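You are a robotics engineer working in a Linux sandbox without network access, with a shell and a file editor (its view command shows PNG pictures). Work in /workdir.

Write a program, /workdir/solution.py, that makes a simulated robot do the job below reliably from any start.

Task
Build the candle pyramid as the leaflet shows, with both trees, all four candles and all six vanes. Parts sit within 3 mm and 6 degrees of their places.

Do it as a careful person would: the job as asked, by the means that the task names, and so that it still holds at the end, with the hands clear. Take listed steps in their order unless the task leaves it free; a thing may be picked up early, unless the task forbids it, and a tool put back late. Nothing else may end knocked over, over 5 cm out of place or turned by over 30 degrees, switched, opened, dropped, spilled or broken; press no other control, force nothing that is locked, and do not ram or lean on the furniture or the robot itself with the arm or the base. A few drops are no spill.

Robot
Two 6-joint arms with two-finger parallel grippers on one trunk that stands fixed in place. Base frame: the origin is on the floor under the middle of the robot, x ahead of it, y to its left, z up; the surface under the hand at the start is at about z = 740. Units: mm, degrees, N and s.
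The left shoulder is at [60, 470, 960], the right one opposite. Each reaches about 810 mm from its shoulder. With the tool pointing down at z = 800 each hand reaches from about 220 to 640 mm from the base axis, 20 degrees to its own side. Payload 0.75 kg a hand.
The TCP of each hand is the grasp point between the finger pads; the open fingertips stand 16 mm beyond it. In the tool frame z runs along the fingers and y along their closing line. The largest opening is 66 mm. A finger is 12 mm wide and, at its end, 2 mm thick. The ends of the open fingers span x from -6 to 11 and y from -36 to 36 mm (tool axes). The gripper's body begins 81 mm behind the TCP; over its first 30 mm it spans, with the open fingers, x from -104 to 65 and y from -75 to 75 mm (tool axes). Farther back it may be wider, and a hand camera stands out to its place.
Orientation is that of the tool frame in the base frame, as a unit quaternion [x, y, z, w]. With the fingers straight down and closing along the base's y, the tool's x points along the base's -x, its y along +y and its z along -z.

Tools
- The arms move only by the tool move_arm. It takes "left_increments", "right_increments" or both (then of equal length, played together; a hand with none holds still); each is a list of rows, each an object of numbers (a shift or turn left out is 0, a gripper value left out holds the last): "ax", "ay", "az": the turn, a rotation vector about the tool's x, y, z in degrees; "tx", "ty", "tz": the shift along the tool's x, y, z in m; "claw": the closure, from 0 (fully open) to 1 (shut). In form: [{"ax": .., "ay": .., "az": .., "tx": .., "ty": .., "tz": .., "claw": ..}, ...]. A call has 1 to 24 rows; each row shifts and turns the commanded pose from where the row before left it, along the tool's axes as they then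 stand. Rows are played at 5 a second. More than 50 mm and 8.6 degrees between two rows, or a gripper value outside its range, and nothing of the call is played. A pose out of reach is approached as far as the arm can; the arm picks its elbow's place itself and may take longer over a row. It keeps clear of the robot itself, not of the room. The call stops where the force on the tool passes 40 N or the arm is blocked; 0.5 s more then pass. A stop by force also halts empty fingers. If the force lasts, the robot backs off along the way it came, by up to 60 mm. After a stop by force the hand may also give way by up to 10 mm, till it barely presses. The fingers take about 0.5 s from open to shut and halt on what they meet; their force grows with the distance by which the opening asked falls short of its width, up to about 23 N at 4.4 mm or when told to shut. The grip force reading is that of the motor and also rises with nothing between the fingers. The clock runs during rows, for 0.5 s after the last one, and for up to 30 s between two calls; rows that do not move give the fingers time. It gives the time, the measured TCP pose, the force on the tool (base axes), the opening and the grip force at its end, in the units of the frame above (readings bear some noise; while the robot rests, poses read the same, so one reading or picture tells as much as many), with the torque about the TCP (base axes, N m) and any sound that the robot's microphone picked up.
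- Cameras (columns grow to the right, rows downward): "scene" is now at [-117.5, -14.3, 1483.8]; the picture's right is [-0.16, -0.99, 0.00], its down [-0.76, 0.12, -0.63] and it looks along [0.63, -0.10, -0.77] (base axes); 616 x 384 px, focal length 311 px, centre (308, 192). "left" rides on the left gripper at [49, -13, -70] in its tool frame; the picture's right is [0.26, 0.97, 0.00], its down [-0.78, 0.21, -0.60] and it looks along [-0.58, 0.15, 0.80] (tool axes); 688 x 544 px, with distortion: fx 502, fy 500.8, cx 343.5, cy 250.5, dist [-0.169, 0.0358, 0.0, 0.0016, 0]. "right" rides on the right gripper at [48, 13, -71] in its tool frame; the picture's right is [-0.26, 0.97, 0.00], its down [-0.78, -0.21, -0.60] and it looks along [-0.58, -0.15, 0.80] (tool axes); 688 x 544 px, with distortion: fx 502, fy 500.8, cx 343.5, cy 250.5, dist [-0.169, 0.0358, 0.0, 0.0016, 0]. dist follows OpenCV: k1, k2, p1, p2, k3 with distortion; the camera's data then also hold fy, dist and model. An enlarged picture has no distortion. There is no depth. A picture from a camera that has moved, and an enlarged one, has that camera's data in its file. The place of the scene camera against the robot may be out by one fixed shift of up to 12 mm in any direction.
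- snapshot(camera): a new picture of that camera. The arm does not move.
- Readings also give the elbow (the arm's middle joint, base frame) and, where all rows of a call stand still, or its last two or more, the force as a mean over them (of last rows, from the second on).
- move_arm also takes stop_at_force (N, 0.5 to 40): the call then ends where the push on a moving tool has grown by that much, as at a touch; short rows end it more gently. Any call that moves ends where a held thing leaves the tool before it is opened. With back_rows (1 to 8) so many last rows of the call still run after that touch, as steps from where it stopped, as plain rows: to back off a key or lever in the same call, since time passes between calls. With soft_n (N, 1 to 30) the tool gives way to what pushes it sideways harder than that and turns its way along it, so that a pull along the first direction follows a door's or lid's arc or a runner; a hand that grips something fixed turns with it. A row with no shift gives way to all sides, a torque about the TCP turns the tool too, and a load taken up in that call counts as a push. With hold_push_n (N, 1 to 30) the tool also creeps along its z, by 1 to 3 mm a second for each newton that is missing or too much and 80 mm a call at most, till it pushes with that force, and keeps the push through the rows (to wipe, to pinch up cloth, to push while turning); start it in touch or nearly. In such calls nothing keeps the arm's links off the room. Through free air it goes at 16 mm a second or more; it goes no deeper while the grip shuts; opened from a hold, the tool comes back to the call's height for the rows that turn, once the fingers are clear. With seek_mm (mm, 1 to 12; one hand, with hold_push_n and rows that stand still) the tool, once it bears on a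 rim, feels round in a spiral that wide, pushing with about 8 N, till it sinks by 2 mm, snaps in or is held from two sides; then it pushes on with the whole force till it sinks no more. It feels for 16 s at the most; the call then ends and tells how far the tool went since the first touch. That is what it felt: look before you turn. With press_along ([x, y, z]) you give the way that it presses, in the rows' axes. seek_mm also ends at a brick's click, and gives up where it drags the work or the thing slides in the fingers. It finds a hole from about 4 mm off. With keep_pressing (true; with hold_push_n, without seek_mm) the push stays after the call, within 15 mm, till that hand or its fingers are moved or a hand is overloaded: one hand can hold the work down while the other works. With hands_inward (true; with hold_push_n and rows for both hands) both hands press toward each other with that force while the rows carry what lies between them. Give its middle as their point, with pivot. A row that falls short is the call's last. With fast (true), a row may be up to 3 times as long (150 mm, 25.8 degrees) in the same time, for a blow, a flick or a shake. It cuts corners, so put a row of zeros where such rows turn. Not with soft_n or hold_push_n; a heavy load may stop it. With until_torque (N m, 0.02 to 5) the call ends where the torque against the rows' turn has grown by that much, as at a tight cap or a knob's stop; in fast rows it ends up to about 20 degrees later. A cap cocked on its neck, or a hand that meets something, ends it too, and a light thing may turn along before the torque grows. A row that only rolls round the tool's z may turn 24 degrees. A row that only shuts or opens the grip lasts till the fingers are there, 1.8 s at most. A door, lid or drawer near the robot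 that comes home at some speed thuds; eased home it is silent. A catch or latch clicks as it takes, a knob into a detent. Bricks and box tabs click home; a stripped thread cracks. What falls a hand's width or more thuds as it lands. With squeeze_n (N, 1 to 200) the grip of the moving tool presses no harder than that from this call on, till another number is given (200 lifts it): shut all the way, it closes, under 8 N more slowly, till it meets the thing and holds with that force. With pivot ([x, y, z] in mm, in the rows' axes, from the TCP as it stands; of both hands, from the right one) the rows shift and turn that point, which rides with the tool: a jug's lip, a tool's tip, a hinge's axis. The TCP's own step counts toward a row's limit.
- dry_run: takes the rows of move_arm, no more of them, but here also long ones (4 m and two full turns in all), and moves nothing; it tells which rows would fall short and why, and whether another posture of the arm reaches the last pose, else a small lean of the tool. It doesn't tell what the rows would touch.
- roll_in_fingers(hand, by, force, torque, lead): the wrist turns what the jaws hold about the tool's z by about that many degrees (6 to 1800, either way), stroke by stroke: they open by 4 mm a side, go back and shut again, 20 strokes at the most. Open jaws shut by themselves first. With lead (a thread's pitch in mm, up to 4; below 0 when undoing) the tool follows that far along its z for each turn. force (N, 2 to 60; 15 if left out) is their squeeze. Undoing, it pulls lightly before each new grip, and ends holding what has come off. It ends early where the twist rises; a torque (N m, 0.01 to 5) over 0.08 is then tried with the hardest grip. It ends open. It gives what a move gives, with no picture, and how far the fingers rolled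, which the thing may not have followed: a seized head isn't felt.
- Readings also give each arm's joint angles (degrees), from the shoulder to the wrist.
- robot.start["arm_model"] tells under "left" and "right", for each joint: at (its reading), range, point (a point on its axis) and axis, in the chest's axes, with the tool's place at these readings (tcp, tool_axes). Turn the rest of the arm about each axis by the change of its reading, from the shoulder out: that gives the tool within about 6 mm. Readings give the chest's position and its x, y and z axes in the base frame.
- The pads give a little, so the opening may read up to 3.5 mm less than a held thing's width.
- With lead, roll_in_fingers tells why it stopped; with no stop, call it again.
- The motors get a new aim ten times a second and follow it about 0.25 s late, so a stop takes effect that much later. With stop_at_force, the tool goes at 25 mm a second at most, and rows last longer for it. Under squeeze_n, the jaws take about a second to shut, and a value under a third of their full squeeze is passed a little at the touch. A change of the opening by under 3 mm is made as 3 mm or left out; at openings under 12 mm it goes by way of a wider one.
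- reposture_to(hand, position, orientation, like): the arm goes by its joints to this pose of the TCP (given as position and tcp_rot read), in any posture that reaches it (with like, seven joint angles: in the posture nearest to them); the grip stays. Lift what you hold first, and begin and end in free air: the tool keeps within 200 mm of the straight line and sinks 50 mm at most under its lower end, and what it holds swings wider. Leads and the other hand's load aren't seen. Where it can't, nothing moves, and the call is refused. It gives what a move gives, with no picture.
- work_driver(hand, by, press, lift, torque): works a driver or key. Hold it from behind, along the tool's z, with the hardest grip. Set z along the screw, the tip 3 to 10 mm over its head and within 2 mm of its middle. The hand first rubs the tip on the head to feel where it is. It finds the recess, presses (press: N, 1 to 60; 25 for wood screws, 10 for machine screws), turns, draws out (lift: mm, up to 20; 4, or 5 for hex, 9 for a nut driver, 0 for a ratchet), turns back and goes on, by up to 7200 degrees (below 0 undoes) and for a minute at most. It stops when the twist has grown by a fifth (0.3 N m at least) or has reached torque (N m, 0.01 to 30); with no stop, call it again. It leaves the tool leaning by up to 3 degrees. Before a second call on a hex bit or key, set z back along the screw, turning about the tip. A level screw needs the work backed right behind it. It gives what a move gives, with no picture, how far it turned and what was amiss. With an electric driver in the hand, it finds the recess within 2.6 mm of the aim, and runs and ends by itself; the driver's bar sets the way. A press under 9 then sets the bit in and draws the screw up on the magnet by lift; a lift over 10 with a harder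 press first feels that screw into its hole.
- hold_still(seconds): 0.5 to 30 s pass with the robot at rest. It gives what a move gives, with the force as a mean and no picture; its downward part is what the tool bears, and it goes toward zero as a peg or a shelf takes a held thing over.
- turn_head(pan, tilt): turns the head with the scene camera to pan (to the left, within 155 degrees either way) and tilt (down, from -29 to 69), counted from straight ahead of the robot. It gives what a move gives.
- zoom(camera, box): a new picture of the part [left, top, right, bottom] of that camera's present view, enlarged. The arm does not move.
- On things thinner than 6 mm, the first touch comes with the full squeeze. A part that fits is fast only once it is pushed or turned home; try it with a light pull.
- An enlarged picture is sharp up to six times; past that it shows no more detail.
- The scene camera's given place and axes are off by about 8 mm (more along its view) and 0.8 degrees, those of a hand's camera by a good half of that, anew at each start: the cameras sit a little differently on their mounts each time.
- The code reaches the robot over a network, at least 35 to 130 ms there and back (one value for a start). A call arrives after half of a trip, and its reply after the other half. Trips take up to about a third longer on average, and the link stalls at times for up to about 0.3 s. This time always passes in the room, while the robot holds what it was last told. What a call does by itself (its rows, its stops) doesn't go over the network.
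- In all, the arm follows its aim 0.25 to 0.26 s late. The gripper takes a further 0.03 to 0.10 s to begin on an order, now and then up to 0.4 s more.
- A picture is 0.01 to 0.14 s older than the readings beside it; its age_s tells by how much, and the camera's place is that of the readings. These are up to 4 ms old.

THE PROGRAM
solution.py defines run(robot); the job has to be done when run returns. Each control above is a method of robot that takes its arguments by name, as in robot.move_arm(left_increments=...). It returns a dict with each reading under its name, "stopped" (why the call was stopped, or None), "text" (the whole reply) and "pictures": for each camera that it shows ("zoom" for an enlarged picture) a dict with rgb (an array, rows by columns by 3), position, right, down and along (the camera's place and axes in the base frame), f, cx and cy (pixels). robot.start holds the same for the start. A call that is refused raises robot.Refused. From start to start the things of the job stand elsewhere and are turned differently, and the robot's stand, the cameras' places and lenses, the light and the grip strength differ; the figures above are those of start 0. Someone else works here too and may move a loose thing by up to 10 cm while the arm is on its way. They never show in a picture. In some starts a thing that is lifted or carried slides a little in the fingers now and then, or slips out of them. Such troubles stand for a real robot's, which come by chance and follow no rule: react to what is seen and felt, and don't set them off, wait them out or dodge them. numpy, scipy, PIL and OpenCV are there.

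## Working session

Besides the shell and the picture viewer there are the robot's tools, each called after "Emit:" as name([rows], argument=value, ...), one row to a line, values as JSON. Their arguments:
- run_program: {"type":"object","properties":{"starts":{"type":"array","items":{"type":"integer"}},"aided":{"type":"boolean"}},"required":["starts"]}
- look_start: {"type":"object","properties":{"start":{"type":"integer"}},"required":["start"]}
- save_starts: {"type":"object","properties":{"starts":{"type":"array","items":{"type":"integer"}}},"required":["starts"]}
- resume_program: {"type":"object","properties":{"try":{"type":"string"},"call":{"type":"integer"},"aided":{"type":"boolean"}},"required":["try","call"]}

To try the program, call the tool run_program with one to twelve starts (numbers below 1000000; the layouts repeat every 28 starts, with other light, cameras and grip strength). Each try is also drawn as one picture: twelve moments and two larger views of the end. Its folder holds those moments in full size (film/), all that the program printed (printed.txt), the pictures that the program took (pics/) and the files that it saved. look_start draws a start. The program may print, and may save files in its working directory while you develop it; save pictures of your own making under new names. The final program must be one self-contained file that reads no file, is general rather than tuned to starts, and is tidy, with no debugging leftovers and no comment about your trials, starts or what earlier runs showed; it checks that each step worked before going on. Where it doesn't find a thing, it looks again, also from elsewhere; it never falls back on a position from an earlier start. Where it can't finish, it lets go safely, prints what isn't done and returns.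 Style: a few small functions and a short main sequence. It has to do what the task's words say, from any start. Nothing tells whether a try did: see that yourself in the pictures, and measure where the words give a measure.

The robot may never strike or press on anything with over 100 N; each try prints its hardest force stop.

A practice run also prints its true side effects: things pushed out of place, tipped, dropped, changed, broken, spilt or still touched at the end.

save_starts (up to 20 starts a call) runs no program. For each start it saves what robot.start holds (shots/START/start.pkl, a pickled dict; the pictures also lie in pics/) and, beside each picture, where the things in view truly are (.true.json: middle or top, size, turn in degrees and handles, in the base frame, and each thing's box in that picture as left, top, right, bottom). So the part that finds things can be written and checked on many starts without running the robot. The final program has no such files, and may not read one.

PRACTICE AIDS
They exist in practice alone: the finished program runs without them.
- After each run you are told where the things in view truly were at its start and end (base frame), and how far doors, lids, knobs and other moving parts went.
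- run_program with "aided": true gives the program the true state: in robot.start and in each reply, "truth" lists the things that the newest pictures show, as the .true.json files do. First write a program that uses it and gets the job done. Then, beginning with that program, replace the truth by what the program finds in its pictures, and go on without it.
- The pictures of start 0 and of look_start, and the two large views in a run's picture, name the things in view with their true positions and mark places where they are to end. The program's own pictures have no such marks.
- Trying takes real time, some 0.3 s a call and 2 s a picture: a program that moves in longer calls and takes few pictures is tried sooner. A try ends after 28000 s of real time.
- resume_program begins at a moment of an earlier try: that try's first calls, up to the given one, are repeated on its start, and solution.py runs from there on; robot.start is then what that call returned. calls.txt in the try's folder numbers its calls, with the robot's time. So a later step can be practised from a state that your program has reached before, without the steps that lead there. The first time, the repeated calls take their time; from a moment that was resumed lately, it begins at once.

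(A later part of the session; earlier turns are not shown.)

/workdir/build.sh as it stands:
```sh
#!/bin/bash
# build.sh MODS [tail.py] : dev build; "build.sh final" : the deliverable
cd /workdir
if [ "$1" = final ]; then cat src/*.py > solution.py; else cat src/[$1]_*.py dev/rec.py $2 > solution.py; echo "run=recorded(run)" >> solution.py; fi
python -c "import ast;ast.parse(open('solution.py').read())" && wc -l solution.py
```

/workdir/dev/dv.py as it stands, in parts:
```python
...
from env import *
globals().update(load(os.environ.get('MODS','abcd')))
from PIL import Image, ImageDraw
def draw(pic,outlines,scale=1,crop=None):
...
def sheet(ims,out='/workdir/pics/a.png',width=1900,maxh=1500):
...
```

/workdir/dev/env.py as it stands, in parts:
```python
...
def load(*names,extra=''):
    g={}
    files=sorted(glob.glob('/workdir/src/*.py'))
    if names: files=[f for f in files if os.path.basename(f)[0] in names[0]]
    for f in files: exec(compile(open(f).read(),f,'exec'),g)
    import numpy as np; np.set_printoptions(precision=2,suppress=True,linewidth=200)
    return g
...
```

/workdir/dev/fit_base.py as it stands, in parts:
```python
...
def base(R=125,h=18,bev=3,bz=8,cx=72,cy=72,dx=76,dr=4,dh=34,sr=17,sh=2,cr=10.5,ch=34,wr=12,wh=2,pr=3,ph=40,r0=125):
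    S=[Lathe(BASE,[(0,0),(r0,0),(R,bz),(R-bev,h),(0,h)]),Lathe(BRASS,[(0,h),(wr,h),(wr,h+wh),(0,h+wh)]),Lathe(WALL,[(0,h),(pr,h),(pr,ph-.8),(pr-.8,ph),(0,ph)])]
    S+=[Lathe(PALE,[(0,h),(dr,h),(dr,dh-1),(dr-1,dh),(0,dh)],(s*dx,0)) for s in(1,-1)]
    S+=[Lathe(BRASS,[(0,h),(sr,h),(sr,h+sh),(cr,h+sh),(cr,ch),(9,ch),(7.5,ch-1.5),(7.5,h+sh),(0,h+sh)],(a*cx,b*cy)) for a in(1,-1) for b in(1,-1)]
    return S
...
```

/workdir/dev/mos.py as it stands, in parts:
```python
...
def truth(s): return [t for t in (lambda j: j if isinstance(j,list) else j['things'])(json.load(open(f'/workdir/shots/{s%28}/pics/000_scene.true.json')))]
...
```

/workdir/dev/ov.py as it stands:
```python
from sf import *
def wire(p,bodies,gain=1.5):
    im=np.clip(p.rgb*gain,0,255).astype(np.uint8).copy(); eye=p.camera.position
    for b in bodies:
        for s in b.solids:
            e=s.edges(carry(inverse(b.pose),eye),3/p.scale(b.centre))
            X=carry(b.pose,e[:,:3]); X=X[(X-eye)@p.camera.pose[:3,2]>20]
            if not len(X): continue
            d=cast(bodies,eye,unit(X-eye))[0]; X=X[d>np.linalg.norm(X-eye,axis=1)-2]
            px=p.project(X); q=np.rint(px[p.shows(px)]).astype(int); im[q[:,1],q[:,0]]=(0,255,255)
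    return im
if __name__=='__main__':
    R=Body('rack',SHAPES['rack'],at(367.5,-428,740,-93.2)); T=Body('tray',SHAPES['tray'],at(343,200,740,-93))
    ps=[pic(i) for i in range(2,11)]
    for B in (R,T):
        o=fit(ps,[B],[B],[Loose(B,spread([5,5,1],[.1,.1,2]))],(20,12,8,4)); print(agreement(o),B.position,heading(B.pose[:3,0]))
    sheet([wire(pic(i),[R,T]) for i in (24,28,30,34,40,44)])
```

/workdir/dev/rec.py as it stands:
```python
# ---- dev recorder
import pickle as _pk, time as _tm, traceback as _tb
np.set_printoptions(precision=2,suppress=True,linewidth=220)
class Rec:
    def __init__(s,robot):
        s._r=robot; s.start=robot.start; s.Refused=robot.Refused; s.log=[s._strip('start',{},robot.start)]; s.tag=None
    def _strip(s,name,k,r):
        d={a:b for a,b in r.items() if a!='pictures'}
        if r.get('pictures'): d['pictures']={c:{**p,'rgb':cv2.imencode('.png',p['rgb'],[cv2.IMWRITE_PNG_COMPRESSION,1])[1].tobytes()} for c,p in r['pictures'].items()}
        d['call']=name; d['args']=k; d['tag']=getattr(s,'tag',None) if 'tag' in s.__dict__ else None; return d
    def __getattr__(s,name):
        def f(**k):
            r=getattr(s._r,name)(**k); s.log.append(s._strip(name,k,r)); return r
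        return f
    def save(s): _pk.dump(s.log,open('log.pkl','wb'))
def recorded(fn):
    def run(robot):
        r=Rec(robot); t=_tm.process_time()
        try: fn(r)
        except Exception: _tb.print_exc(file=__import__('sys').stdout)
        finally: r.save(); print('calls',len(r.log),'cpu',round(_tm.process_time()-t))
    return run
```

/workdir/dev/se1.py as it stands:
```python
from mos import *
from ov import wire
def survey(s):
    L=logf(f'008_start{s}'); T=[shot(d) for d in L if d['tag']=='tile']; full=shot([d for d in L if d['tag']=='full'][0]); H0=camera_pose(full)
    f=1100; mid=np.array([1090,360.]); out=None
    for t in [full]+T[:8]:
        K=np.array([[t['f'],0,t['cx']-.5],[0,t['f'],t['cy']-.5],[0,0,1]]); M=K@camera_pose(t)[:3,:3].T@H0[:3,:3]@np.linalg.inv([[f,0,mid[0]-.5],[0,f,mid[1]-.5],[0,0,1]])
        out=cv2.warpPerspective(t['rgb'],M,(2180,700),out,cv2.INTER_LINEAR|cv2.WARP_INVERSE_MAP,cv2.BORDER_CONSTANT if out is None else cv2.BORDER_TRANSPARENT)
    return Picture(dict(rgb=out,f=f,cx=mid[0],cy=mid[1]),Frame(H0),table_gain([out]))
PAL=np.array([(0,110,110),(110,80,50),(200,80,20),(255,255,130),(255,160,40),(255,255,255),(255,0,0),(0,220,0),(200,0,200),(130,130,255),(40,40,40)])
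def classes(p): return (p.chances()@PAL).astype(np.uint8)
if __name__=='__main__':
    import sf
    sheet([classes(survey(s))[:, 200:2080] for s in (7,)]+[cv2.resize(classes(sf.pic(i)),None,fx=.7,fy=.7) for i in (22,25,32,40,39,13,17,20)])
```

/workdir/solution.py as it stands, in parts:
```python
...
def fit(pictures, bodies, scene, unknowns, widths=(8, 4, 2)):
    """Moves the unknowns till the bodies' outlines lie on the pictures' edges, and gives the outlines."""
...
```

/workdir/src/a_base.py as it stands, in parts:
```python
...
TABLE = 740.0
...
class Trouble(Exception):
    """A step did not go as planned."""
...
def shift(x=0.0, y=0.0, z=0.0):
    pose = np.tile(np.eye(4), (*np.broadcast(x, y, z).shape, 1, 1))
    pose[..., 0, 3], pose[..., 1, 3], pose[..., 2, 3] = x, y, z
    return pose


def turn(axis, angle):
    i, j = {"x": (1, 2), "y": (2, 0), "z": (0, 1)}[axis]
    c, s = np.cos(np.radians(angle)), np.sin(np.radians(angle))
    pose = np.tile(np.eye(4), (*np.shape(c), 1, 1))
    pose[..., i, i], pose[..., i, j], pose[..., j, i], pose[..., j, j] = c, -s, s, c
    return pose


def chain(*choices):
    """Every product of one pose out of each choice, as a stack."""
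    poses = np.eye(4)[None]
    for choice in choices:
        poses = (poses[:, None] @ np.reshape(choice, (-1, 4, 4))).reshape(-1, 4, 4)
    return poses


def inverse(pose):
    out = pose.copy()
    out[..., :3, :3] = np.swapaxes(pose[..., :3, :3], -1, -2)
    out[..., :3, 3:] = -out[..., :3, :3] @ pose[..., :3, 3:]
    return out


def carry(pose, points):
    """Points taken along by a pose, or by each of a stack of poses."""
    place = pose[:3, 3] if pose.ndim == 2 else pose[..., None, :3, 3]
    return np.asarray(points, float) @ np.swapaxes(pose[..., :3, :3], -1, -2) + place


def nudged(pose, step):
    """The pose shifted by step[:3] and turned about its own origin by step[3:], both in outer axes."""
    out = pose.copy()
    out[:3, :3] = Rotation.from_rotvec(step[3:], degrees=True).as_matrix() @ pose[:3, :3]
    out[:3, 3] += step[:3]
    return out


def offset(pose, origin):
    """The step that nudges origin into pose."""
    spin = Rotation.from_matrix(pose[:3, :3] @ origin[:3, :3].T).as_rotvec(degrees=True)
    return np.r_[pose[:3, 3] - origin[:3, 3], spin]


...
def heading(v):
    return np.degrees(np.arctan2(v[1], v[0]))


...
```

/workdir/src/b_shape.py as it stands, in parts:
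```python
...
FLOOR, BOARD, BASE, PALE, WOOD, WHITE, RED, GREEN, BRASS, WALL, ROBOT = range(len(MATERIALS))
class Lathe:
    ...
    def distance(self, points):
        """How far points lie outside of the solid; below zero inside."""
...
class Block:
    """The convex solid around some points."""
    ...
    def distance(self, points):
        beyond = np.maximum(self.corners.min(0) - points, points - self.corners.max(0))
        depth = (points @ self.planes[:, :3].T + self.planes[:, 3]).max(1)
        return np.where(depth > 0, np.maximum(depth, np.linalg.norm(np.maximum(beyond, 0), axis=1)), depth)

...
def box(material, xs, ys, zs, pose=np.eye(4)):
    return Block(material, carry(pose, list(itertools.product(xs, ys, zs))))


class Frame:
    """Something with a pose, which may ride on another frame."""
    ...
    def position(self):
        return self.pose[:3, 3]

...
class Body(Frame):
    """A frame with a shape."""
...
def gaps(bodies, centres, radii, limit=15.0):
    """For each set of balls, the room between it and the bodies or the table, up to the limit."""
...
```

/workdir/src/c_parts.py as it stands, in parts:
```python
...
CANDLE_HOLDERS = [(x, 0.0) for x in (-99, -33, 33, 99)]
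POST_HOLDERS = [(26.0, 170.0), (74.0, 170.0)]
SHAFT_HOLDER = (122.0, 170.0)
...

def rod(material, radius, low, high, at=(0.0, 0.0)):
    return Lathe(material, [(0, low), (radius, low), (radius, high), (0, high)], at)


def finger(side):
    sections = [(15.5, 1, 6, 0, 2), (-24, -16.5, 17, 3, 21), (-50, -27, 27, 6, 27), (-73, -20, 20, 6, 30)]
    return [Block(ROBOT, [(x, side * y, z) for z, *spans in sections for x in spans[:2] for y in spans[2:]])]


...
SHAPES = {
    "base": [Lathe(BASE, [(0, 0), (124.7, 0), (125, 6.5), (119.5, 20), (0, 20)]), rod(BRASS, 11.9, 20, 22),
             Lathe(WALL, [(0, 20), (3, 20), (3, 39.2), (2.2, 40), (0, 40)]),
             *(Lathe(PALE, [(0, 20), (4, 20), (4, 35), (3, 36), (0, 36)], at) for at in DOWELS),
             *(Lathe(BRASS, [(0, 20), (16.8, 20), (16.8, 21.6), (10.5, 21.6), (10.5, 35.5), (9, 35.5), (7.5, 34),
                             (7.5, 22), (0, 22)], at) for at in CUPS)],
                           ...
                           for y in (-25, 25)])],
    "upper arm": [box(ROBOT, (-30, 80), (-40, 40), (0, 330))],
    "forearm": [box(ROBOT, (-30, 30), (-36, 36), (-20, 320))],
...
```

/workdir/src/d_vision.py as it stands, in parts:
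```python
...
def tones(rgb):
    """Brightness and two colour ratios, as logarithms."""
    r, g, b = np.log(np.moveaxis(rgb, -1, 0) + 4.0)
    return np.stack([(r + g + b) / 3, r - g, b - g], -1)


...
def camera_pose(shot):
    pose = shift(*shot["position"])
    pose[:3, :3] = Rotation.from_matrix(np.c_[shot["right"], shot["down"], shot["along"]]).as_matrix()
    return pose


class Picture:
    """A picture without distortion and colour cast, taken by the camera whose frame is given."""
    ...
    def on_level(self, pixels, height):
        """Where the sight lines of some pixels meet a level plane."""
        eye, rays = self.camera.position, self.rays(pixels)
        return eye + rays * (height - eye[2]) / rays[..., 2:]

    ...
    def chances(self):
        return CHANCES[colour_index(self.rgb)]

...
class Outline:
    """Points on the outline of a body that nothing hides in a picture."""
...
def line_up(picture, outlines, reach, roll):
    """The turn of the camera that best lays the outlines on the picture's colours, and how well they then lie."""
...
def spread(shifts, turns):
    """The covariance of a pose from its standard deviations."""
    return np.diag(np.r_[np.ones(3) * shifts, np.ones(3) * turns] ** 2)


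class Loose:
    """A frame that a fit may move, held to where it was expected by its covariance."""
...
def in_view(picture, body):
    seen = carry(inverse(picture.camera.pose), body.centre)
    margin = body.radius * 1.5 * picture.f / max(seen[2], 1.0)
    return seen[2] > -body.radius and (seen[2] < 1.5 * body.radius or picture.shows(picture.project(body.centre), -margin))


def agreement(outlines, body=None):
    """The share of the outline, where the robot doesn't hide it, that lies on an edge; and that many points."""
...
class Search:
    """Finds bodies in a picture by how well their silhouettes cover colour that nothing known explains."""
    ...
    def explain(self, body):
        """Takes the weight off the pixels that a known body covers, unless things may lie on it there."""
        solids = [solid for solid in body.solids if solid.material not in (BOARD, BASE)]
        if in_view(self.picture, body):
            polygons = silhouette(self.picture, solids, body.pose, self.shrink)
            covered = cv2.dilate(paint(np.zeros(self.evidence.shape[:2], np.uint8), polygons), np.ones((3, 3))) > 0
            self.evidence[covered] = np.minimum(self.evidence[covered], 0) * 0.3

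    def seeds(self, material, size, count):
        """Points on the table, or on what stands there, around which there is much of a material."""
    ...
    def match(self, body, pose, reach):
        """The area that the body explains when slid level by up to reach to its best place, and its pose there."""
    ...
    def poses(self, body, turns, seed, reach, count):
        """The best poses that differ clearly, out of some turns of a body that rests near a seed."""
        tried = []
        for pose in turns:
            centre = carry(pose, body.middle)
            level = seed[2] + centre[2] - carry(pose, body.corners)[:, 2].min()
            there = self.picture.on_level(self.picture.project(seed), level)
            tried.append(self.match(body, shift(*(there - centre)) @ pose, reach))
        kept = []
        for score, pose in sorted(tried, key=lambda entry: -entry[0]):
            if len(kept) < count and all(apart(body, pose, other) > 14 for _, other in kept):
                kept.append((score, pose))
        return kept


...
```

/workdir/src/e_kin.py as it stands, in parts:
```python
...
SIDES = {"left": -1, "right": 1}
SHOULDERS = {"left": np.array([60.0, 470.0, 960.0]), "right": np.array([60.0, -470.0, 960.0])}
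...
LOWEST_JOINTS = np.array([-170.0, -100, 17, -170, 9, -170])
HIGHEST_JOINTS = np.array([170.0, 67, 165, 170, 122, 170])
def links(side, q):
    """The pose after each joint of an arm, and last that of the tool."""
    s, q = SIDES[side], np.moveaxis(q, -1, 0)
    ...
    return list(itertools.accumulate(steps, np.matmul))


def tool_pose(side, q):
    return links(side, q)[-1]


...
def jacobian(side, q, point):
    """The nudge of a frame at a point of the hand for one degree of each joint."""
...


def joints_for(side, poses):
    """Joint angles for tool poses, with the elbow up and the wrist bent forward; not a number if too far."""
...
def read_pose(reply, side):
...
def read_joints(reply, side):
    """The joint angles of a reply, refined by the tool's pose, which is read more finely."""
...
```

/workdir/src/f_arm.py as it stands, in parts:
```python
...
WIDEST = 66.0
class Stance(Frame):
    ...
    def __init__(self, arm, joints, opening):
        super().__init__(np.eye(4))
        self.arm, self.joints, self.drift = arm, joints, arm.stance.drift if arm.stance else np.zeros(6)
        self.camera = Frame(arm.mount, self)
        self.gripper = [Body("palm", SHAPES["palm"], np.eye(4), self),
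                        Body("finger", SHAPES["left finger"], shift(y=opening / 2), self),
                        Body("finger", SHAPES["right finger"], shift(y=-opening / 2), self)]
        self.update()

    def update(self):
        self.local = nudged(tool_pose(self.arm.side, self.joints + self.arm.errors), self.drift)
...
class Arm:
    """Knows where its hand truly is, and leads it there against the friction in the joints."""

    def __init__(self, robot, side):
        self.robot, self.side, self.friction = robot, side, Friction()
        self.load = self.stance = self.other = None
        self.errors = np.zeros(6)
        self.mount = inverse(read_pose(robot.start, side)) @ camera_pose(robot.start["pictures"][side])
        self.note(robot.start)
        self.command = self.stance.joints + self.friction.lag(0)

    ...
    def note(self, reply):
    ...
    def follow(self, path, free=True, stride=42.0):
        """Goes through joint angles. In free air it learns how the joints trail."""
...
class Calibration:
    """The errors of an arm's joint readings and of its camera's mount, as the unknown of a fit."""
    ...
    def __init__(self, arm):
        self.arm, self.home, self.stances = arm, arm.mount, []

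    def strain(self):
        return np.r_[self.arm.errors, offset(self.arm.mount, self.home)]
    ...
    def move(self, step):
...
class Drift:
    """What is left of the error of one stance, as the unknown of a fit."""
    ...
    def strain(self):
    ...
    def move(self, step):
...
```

View /workdir/pics/a.png

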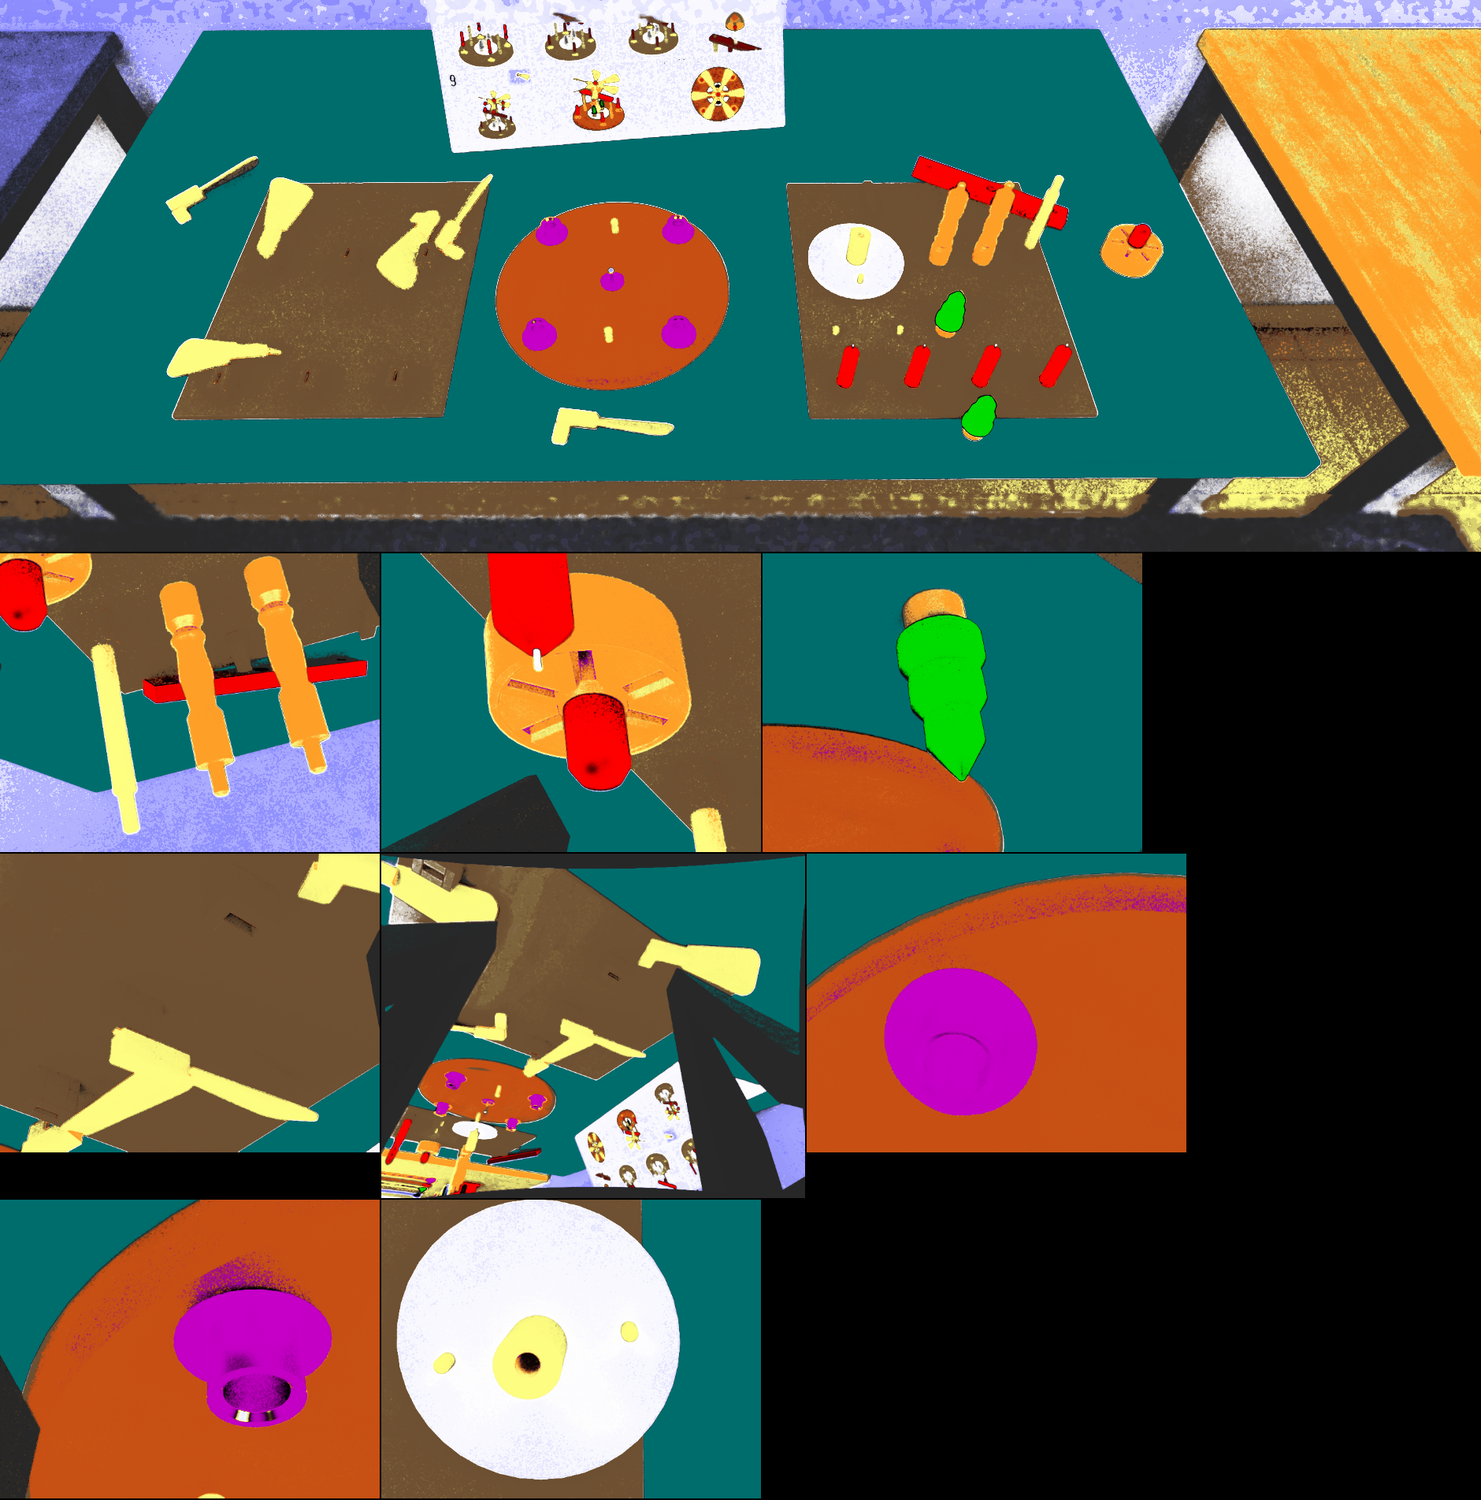

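```bash
cd /workdir && python - <<'E'
s=open('src/c_parts.py').read()
s=s.replace('''def finger(side):
    sections = [(15.5, 1, 6, 0, 2), (-24, -16.5, 17, 3, 21), (-50, -27, 27, 6, 27), (-73, -20, 20, 6, 30)]
    return [Block(ROBOT, [(x, side * y, z) for z, *spans in sections for x in spans[:2] for y in spans[2:]])]
''','''def finger(side):
    return [Block(ROBOT, [(x, side * y, z) for z, *spans in FINGER for x in spans[:2] for y in spans[2:]])]
''')
s=s.replace('''

def rod(''','''
# Sections through a finger: the tool's z, the span along x, and the span outward from the grip.
FINGER = np.array([(-73, -20, 20, 6, 30), (-50, -27, 27, 6, 27), (-24, -16.5, 17, 3, 21), (15.5, 1, 6, 0, 2)])


def rod(''',1)
s=s.replace('''    "upper arm"''','''    "trunk": [box(ROBOT, (-200, 180), (-600, 600), (TABLE, 835)),
              *(rod(ROBOT, 95, 835, 1000, (60, y)) for y in (470, -470))],
    "upper arm"''')
open('src/c_parts.py','w').write(s)
s=open('src/f_arm.py').read()
s=s.replace('''        self.update()

    def update(self):''','''        poses = links(arm.side, joints + arm.errors)
        self.bodies = self.gripper + [Body("link", SHAPES["upper arm"], poses[1]), Body("link", SHAPES["forearm"], poses[2])]
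        self.update()

    def update(self):''')
s=s.replace('''        self.mount = inverse(read_pose(robot.start, side)) @ camera_pose(robot.start["pictures"][side])
        self.note(robot.start)
''','''        self.mount = inverse(tool_pose(side, read_joints(reply, side))) @ camera_pose(shot)
        self.note(reply)
''').replace("def __init__(self, robot, side):","def __init__(self, robot, side, reply, shot):")
open('src/f_arm.py','w').write(s)
E
cat > src/g_route.py <<'E'


# ---------------------------------------------------------------- moving without touching

def finger_balls():
    """Balls (x, y, z, radius) that fill a finger."""
    balls, z = [], 14.5
    while z > -70:
        left, right, inner, outer = (np.interp(z, FINGER[:, 0], column) for column in FINGER[:, 1:].T)
        radius = (outer - inner) / 2
        count = int((right - left - 2 * radius) / max(1.4 * radius, 3)) + 2
        balls += [(x, inner + radius, z, radius) for x in np.linspace(left + radius, right - radius, count)]
        z -= max(1.1 * radius, 3)
    return np.array(balls)


FINGER_BALLS = finger_balls()
PALM_BALLS = np.array([*((x, y, -86, 16) for x in (-8, 8) for y in np.linspace(-63, 63, 7)),
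                       *((x, y, -83, 13) for x in (32, 52) for y in (-13, 13)),
                       (-12, 0, -110, 33), (0, 0, -150, 35), (0, 0, -195, 35), (-60, 0, -120, 28), (-90, 0, -114, 28)])
FOREARM_BALLS = np.array([(0, 0, z, 40) for z in range(60, 281, 44)])


def hand_balls(opening):
    one = FINGER_BALLS + [0, opening / 2, 0, 0]
    return np.vstack([one, one * [1, -1, 1, 1], PALM_BALLS])


def body_balls(body, pose):
    """Small balls that cover a body at a pose."""
    axes = [np.linspace(a, b, int((b - a) / 7) + 2) for a, b in zip(body.corners.min(0) + 2, body.corners.max(0) - 2)]
    points = np.stack(np.meshgrid(*axes), -1).reshape(-1, 3)
    points = points[np.min([solid.distance(points) for solid in body.solids], 0) < 2]
    return np.c_[carry(pose, points), np.full(len(points), 2.5)]


def room_at(side, joints, balls, obstacles, limit=15.0):
    """The free room round the balls of a hand and its forearm, for each set of joint angles."""
    poses = links(side, joints)
    centres = np.concatenate([carry(poses[-1], balls[:, :3]), carry(poses[2], FOREARM_BALLS[:, :3])], -2)
    return gaps(obstacles, centres, np.r_[balls[:, 3], FOREARM_BALLS[:, 3]], limit)


def awkwardness(joints):
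    """Grows from zero as joints come near the ends of their ranges; endless beyond them."""
    spare = np.minimum(joints - LOWEST_JOINTS, HIGHEST_JOINTS - joints)
    cost = np.sum(np.maximum(1 - spare / [20, 8, 22, 70, 22, 50], 0) ** 2, -1)
    return np.where(np.all(spare > 0, -1), cost, np.inf)


def ways_round(start, goal):
    """Paths in joint angles: the straight one, then ever higher and more crooked ones."""
    yield [goal]
    rise, chance = np.array([0, -1.0, 0, 0, 0, 0]), np.random.default_rng(0)
    for lift in (5, 10, 17, 25, 35):
        yield [(start + goal) / 2 + lift * rise, goal]
        yield [start + lift * rise, goal]
        yield [goal + lift * rise, goal]
        yield [start + lift * rise, goal + lift * rise, goal]
    for wide in np.linspace(5, 30, 60):
        yield [*(q + 20 * rise + wide * chance.normal(size=6) * [0.5, 0.5, 0.7, 1, 1, 1] for q in (start, goal)), goal]


def route(side, start, goal, balls, obstacles, margin):
    """A path that keeps the margin from all obstacles, except as far as its ends are nearer to them."""
    ends = room_at(side, np.array([start, goal]), balls, obstacles, margin)
    for path in ways_round(start, goal):
        if len(path) > 1 and not np.isfinite(awkwardness(np.array(path[:-1]))).all():
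            continue
        steps = np.vstack([np.linspace(a, b, int(np.abs(b - a) @ [10, 10, 8, 4, 4, 2] / 14) + 2)
                           for a, b in zip([start, *path], path)])
        tips = tool_pose(side, steps)[:, :3, 3]
        needed = np.minimum(*(end - 2 + 0.3 * np.linalg.norm(tips - tip, axis=1) for end, tip in zip(ends, tips[[0, -1]])))
        needed = np.minimum(needed, margin - 0.1)
        if all(np.all(room_at(side, steps[k::4], balls, obstacles, margin) >= needed[k::4]) for k in range(min(4, len(steps)))):
            return path
    raise Trouble(f"there is no free way for the {side} arm")


def viewpoints(arm, point, distance, obstacles, margin):
    """Joint angles with free room round them from which the hand's camera looks at a point."""
    cameras = chain(shift(*point), turn("z", np.arange(0, 360, 24)), turn("y", 180 - np.array([8, 22, 36, 50])),
                    turn("z", np.arange(0, 360, 30)), turn("x", 4) @ shift(z=-distance))
    joints = joints_for(arm.side, cameras @ inverse(arm.mount))
    joints = joints[awkwardness(joints) < 0.25]
    return joints[room_at(arm.side, joints, hand_balls(WIDEST), obstacles, margin) >= margin] if len(joints) else joints
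E
cat > src/h_world.py <<'E'


# ---------------------------------------------------------------- the world as the cameras see it

TABLE_COLOUR = np.array([68.0, 104.0, 95.0])
FLAT = spread([8, 8, 0.6], [0.15, 0.15, 3])
FACING = turn("z", np.arange(-120, -59, 4))


def table_gain(rgb):
    """What a camera's colours must be multiplied by so that the table has its true colour, if it is in view."""
    pixels = rgb[::3, ::3].reshape(-1, 3).astype(float)
    light, red, blue = tones(pixels).T
    table = (light > 3.9) & (red < -0.2) & (red > -0.75) & (blue < 0.12) & (blue > -0.35)
    return TABLE_COLOUR / np.median(pixels[table], 0) if table.mean() > 0.06 else None


class World:
    """The robot and all that it knows of the things on the table."""

    def __init__(self, robot):
        self.robot, reply = robot, robot.turn_head(pan=0, tilt=50)
        self.arms = [Arm(robot, side, reply, self.shoot(side)) for side in SIDES]
        self.arms[0].other, self.arms[1].other = self.arms[::-1]
        self.view = self.shoot("scene")
        self.head = Frame(camera_pose(self.view))
        self.gains = {name: [] for name in ("scene", *SIDES)}
        self.trunk, self.things, self.top = Body("trunk", SHAPES["trunk"], np.eye(4)), [], None

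    def shoot(self, camera):
        return self.robot.snapshot(camera=camera)["pictures"][camera]

    def add(self, name, pose, parent=None):
        self.things.append(Body(name, SHAPES[name], pose, parent))
        return self.things[-1]

    def all(self, *names):
        return [thing for thing in self.things if thing.name in names]

    def obstacles(self, arm, *left_out):
        things = [thing for thing in self.things if thing is not arm.load and thing not in left_out]
        return things + [self.trunk] + arm.other.stance.bodies

    def develop(self, name, shot, camera, wide=True):
        gain = table_gain(shot["rgb"]) if wide and len(self.gains[name]) < 9 else None
        self.gains[name] += [] if gain is None else [gain]
        return Picture(shot, camera, np.median(self.gains[name] or [np.ones(3)], 0),
                       [body for arm in self.arms for body in (arm.stance.gripper if name == arm.side else arm.stance.bodies)])

    def hand_picture(self, arm):
        return self.develop(arm.side, self.shoot(arm.side), arm.stance.camera)

    def zoom(self, middle, f):
        """An enlarged shot of the scene camera round a direction, given as its slopes."""
        size = np.array(self.view["rgb"].shape[1::-1])
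        half = size / 2 * max(self.view["f"] / f, 1 / 6)
        centre = np.clip(np.array([self.view["cx"], self.view["cy"]]) + self.view["f"] * np.array(middle), half, size - half)
        return self.robot.zoom(camera="scene", box=np.rint([*centre - half, *centre + half]).astype(int).tolist())["pictures"]["zoom"]

    def scene_picture(self, point, height):
        """A picture of the scene camera that shows so many mm round a point."""
        seen = carry(inverse(self.head.pose), point)
        shot = self.zoom(seen[:2] / seen[2], len(self.view["rgb"]) * np.linalg.norm(seen) / height)
        return self.develop("scene", shot, Frame(inverse(camera_pose(self.view)) @ camera_pose(shot), self.head), False)

    def survey(self):
        """A sharp picture of the whole table, put together from enlarged ones."""
        def lens(f, cx, cy, **_):
            return np.array([[f, 0, cx - 0.5], [0, f, cy - 0.5], [0, 0, 1]])

        whole = dict(f=1100.0, cx=1090.0, cy=370.0, rgb=np.zeros((720, 2180, 3), np.uint8))
        tiles = [self.zoom((u, v), 1250) for u in (-0.7, -0.235, 0.235, 0.7) for v in (-0.16, 0.13)]
        for shot in [self.shoot("scene"), *tiles]:
            warp = lens(**shot) @ (inverse(camera_pose(shot)) @ camera_pose(self.view))[:3, :3] @ np.linalg.inv(lens(**whole))
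            cv2.warpPerspective(shot["rgb"], warp, (2180, 720), whole["rgb"], cv2.INTER_LINEAR | cv2.WARP_INVERSE_MAP,
                                cv2.BORDER_TRANSPARENT)
        return self.develop("scene", whole, self.head)

    def travel(self, arm, joints, margin=25.0):
        balls = hand_balls(arm.opening)
        if arm.load is not None:
            balls = np.vstack([balls, body_balls(arm.load, arm.load.local)])
        path = route(arm.side, arm.joints, joints, balls, self.obstacles(arm), margin)
        arm.follow(path, stride=42.0 if arm.load is None else 28.0)

    def park(self, arm):
        joints = joints_for(arm.side, shift(280, -540 * SIDES[arm.side], 1100) @ turn("y", 180))
        if np.abs(joints - arm.joints).max() > 6:
            self.travel(arm, joints)


def table_top(picture):
    """The outline of the table."""
    table = cv2.morphologyEx(np.uint8(picture.chances()[..., FLOOR] > 0.5), cv2.MORPH_OPEN, np.ones((7, 7)))
    contour = max(cv2.findContours(table, cv2.RETR_EXTERNAL, cv2.CHAIN_APPROX_SIMPLE)[0], key=cv2.contourArea)
    return picture.on_level(cv2.convexHull(contour)[:, 0], TABLE)


def find_fixture(world, search, name, turns):
    """Finds one of the large things that stand flat on the table."""
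    body = Body(name, SHAPES[name], np.eye(4))
    found = []
    for seed in search.seeds(body.solids[0].material, 45, 3):
        found += search.poses(body, turns, np.r_[seed[:2], TABLE], 150, 1)
    if not found:
        raise Trouble(f"the {name} is not in sight")
    return found


def set_down(world, picture, name, pose):
    body = world.add(name, pose)
    return agreement(fit([picture], [body], world.things, [Loose(body, FLAT)], (14, 8, 4, 2)))[0]


def find_fixtures(world, picture):
    """Finds the base, the leaflet and the two boards, with the parts that stand in the rack's holders."""
    world.top = table_top(picture)
    search = Search(picture, [], 3, world.top)
    for name, turns in (("base", turn("z", np.arange(0, 180, 4))), ("leaflet", FACING)):
        set_down(world, picture, name, max(find_fixture(world, search, name, turns), key=lambda entry: entry[0])[1])
        search.explain(world.things[-1])
    boards = [(score, pose, name) for name in ("rack", "tray") for score, pose in find_fixture(world, search, name, FACING)]
    pairs = [(a, b) for a in boards for b in boards
             if a[2] == "rack" and b[2] == "tray" and np.linalg.norm(a[1][:3, 3] - b[1][:3, 3]) > 240]
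    if not pairs:
        raise Trouble("the boards are not in sight")
    for _, pose, name in max(pairs, key=lambda pair: pair[0][0] + pair[1][0]):
        set_down(world, picture, name, pose)
    rack, = world.all("rack")
    for name, holders in (("candle", CANDLE_HOLDERS), ("post", POST_HOLDERS), ("shaft", [SHAFT_HOLDER])):
        for at in holders:
            world.add(name, shift(*at, 8.0), rack)


def absorb_view(world, calibration, landmarks):
    """Takes a picture with a hand whose place is still in doubt, and improves the arm's calibration with it."""
    arm, first = calibration.arm, len(calibration.stances) < 3
    picture, stance = world.hand_picture(arm), arm.stance
    outlines = [Outline(picture, body, world.things) for body in landmarks if in_view(picture, body)]
    stance.camera.pose = nudged(stance.camera.pose, line_up(picture, outlines, *((75, 7) if first else (25, 1.5)))[0])
    loose = Loose(stance.camera, spread(15, 3))
    share, count = agreement(fit([picture], landmarks, world.things, [loose], (12, 8, 4, 2)))
    if share > 0.45 and count > 120:
        calibration.add(stance, stance.camera.pose, np.r_[1.5, 1.5, 1.5, 0.25, 0.25, 0.25] + loose.doubt)
        return [picture]
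    stance.update()
    return []


def calibrate(world, survey):
    """Looks at the base and the boards from many sides, to learn where the hands and the cameras truly are."""
    (base,), boards = world.all("base"), world.all("rack", "tray")
    landmarks, pictures, unknowns = world.all("base", "rack", "tray", "candle", "post", "shaft"), [survey], []
    for arm in world.arms:
        calibration, used = Calibration(arm), [arm.joints]
        board = min(boards, key=lambda body: np.linalg.norm(body.centre - SHOULDERS[arm.side]))
        between = (base.centre + board.centre) / 2
        for point in [base.centre, between, base.centre, board.centre, between] * 3:
            choices = viewpoints(arm, point, 330, world.obstacles(arm), 70 if len(calibration.stances) < 3 else 45)
            if len(choices) and len(calibration.stances) < 8:
                novelty = np.linalg.norm((choices[:, None] - used) * [1, 1.5, 1.5, 1, 1, 0.5], axis=2).min(1)
                used.append(choices[np.argmax(novelty)])
                world.travel(arm, used[-1], 45)
                pictures += absorb_view(world, calibration, landmarks)
        world.park(arm)
        if len(calibration.stances) < 4:
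            raise Trouble(f"the {arm.side} camera does not see the base")
        unknowns += [calibration, *(Drift(stance, spread(0.3, 0.06)) for stance in calibration.stances)]
    unknowns += [Loose(world.head, spread(12, 1)), *(Loose(body, FLAT) for body in [base, *boards])]
    return fit(pictures, landmarks, world.things, unknowns, (8, 5, 3, 2)), unknowns
E
python - <<'E'
s=open('/workdir/src/f_arm.py').read()
s=s.replace('''        self.arm, self.home, self.stances = arm, arm.mount, []

''','''        self.arm, self.home, self.stances = arm, arm.mount, {}

    def add(self, stance, camera, doubt):
        """Takes in where the camera was found to be at one more stance."""
        self.stances[stance] = camera, np.diag(doubt ** -2.0)
        for _ in range(3):
            normal = np.linalg.inv(self.covariance)
            push = -normal @ self.strain()
            for each, (seen, weight) in self.stances.items():
                each.update()
                by_joint = jacobian(self.arm.side, each.joints + self.arm.errors, each.camera.position)
                slopes = np.c_[by_joint, block_diag(*[each.pose[:3, :3]] * 2)]
                normal, push = normal + slopes.T @ weight @ slopes, push + slopes.T @ weight @ offset(seen, each.camera.pose)
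            self.move(np.linalg.solve(normal, push))

''')
open('/workdir/src/f_arm.py','w').write(s)
E
cat > dev/se2.py <<'E'
import os; os.environ['MODS']='abcdefgh'
import dv; from dv import *
from se1 import survey,truth
from ov import wire
exec(open('/workdir/dev/dv.py').read().split('from PIL')[0].replace("os.environ.get('MODS','abcd')","'abcdefgh'"))
I=[]
for s in (0,7,18):
    t=time.time(); p=survey(s); w=World.__new__(World); w.things=[]; find_fixtures(w,p); print(time.time()-t,[(b.name,b.position.round(),round(heading(b.pose[:3,0]))) for b in w.things[:4]],truth(s)[0])
    I.append(wire(p,w.things,1.2)[:600,200:2080])
sheet(I,maxh=1400)
E
cd dev && python se2.py
```

```text
5.565984725952148 [('base', array([ 505., -120.,  740.]), 90), ('leaflet', array([804., -53., 740.]), -83), ('rack', array([ 378., -428.,  740.]), -93), ('tray', array([350., 208., 740.]), -94)] {'name': 'pyramid base', 'centre': [495.0, -122.0, 760.0], 'size': [250.0, 250.0, 40.0], 'yaw': -89.0, 'tilt': 0, 'foot_top_z': [740.0, 780.0], 'box': [269, 155, 351, 220]}
5.071052551269531 [('base', array([491.,  97., 740.]), 1), ('leaflet', array([812.,  98., 740.]), -83), ('rack', array([ 363., -242.,  740.]), -90), ('tray', array([362., 387., 740.]), -87)] {'name': 'pyramid base', 'centre': [477.0, 79.0, 760.0], 'size': [250.0, 250.0, 40.0], 'yaw': -179.0, 'tilt': 0, 'foot_top_z': [740.0, 780.0], 'box': [257, 152, 325, 207]}
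2.205430746078491 [('base', array([ 526., -106.,  740.]), 90), ('leaflet', array([ 877., -167.,  740.]), -86), ('rack', array([ 446., -419.,  740.]), -83), ('tray', array([437., 248., 740.]), -98)] {'name': 'pyramid base', 'centre': [518.0, -100.0, 760.0], 'size': [250.0, 250.0, 40.0], 'yaw': -90.0, 'tilt': 0, 'foot_top_z': [740.0, 780.0], 'box': [289, 107, 351, 156]}
```

View /workdir/pics/a.png

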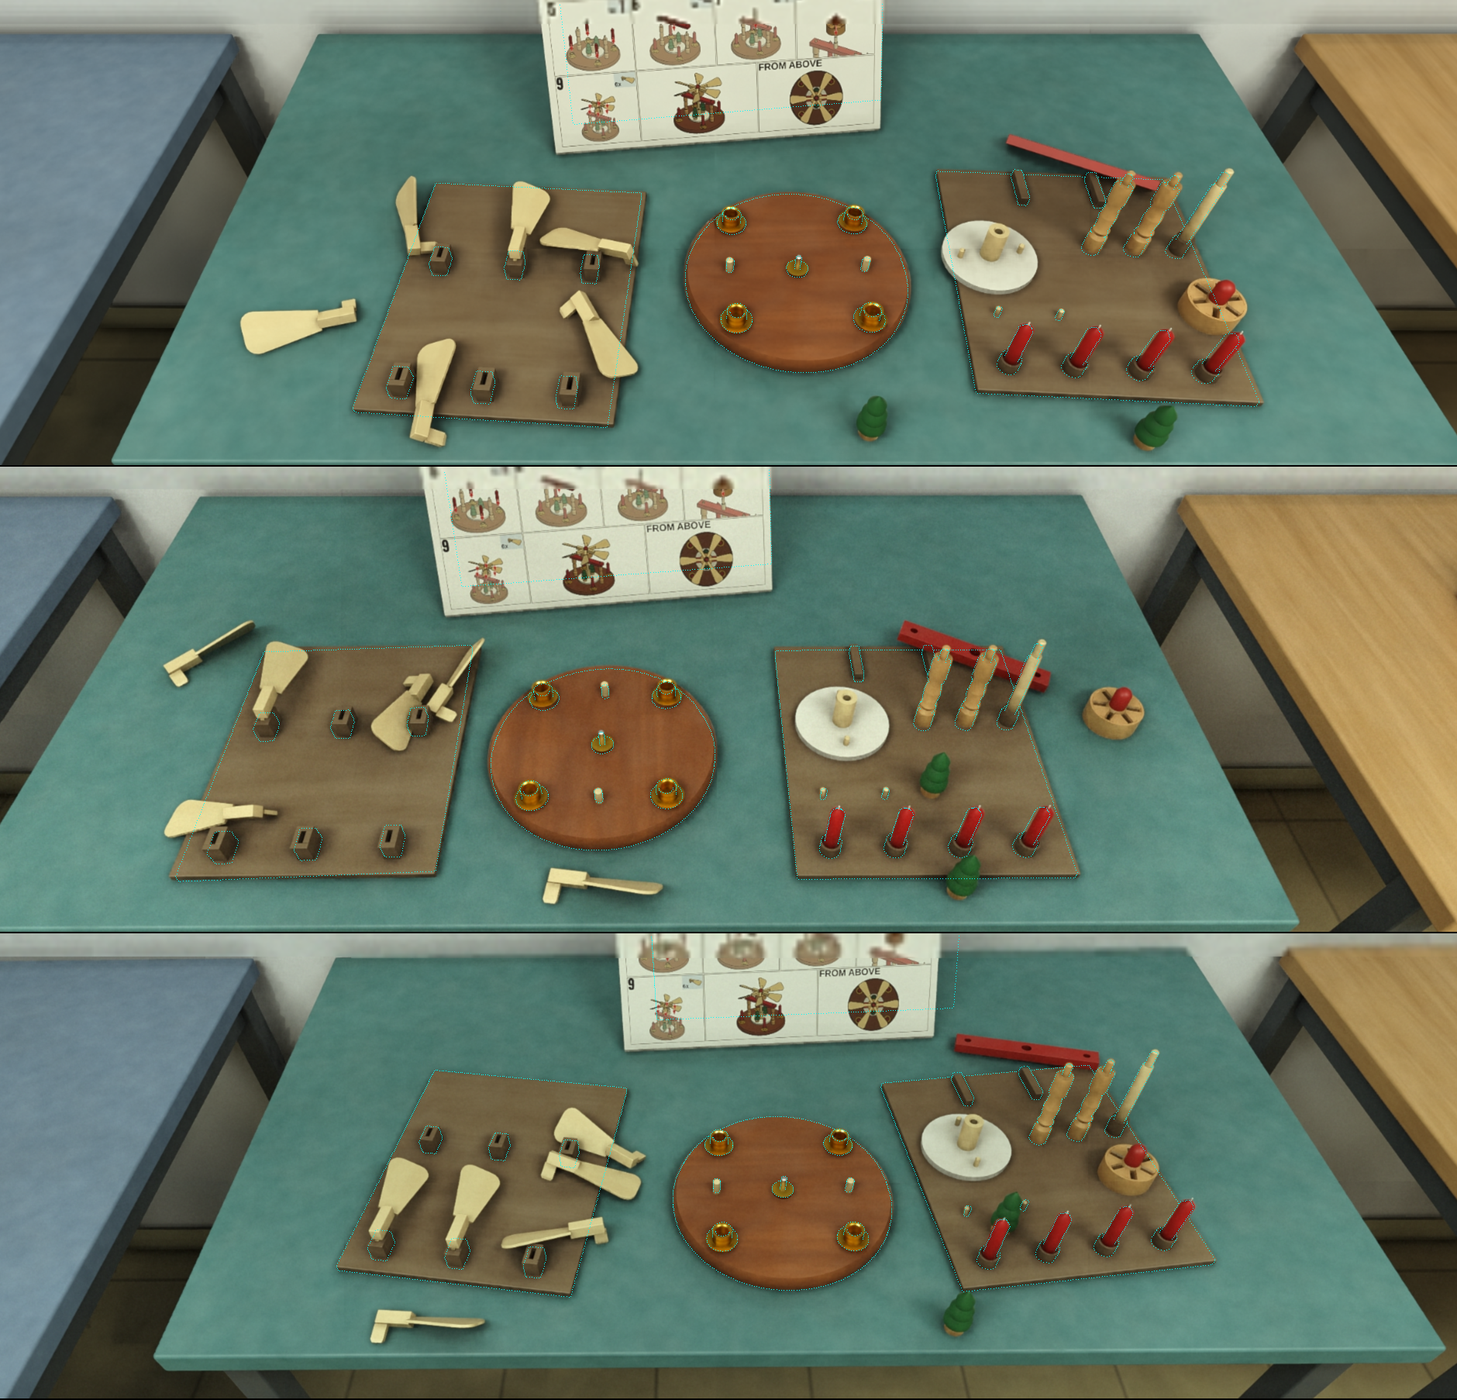

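```bash
cd /workdir && python - <<'E'
s=open('src/d_vision.py').read()
s=s.replace('''                kept.append((score, pose))
        return kept
''','''                kept.append(self.match(body, self.match(body, pose, reach)[1], reach / 3))
        return kept
''')
open('src/d_vision.py','w').write(s)
E
cat > dev/t_cal.py <<'E'
def run(robot):
    t=_tm.process_time(); w=World(robot)
    for a in w.arms:
        a.follow([a.joints+[0,-10,0,0,0,0],joints_for(a.side, shift(280, -540 * SIDES[a.side], 1100) @ turn("y", 180))])
    robot.tag='survey'; p=w.survey(); find_fixtures(w,p); print('fix',round(_tm.process_time()-t))
    robot.tag='cal'; o,U=calibrate(w,p)
    for u in U:
        if isinstance(u,Calibration): print(u.arm.side,len(u.stances),u.strain(),'sd',u.doubt[[0,1,2,3,4,5,6,8,11]],np.abs([s.drift for s in u.stances]).max(0)[:3])
    print('head',U[-4].strain(),round(agreement(o)[0],2),[(b.name,b.position.round(1).tolist(),round(heading(b.pose[:3,0]),1)) for b in w.things[:4]])
    _pk.dump(dict(head=w.head.pose,gains=w.gains,arms={a.side:(a.errors,a.mount) for a in w.arms},things=[(b.name,b.pose) for b in w.things]),open('state.pkl','wb'))
E
./build.sh a-h dev/t_cal.py
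```

```text
1260 solution.py
```

Emit:
run_program(starts=[0])

```text
start 0: the program ran to its end; ended at 165 s after 67 calls; force stops 0; side effects: none; picture: runs/017_start0/film.png
truly, at the start (base frame, mm): pyramid base middle [495.0, -122.0, 760.0], turned -89.0 degrees; slim candle middle [375.0, -328.0, 783.0], turned -93.0 degrees; slim candle middle [371.0, -394.0, 783.0], turned -93.0 degrees; slim candle middle [368.0, -460.0, 783.0], turned -93.0 degrees; slim candle middle [364.0, -526.0, 783.0], turned -93.0 degrees; turntable middle [520.0, -340.0, 771.0], turned 6.0 degrees; little fir tree middle [303.0, -178.0, 772.0], turned 135.0 degrees; little fir tree middle [293.0, -443.0, 772.0], turned -58.0 degrees; turned post middle [538.0, -462.0, 806.0], turned -93.0 degrees; turned post middle [536.0, -510.0, 806.0], turned -93.0 degrees; cross beam middle [669.0, -483.0, 759.0], turned 57.0 degrees; centre shaft middle [533.0, -558.0, 810.0], turned -93.0 degrees; fan hub middle [443.0, -556.0, 773.0], turned 35.0 degrees; fan vane middle [429.0, 410.0, 752.0], turned 110.0 degrees; fan vane middle [340.0, 248.0, 753.0], turned 1.0 degrees; fan vane middle [403.0, 95.0, 756.0], turned -151.0 degrees
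truly, at the end (base frame, mm): pyramid base middle [495.0, -122.0, 760.0], turned -89.0 degrees; slim candle middle [375.0, -328.0, 783.0], turned -93.0 degrees; slim candle middle [371.0, -394.0, 783.0], turned -93.0 degrees; slim candle middle [368.0, -460.0, 783.0], turned -93.0 degrees; slim candle middle [364.0, -526.0, 783.0], turned -93.0 degrees; turntable middle [520.0, -340.0, 771.0], turned 6.0 degrees; little fir tree middle [303.0, -178.0, 772.0], turned 135.0 degrees; little fir tree middle [293.0, -443.0, 772.0], turned -58.0 degrees; turned post middle [538.0, -462.0, 806.0], turned -93.0 degrees; turned post middle [536.0, -510.0, 806.0], turned -93.0 degrees; cross beam middle [669.0, -483.0, 759.0], turned 57.0 degrees; centre shaft middle [533.0, -558.0, 810.0], turned -93.0 degrees; fan hub middle [443.0, -556.0, 773.0], turned 35.0 degrees; fan vane middle [429.0, 410.0, 752.0], turned 110.0 degrees; fan vane middle [340.0, 248.0, 753.0], turned 1.0 degrees; fan vane middle [403.0, 95.0, 756.0], turned -151.0 degrees
fix 3
left 8 [ 1.32  0.51 -0.31 -3.76  0.3  -0.3  -1.34  3.9  -7.63  0.04 -0.17 -0.05] sd [0.03 0.07 0.08 0.03 0.03 0.49 0.32 0.39 0.49] [0.17 0.25 0.19]
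right 8 [-1.28 -0.06  0.16  3.28  0.96 -0.76 -2.94  2.79 -4.87 -0.43 -0.45 -0.09] sd [0.05 0.06 0.05 0.03 0.03 0.49 0.3  0.29 0.49] [0.3  0.31 0.31]
head [ -2.71  -3.46 -13.55   0.     0.06   0.02] 0.77 [('base', [492.5, -121.0, 739.3], np.float64(90.6)), ('leaflet', [744.1, -36.0, 740.0], np.float64(-83.6)), ('rack', [365.2, -426.3, 739.8], np.float64(-93.2)), ('tray', [337.9, 198.6, 739.5], np.float64(-93.8))]
calls 68 cpu 30
```

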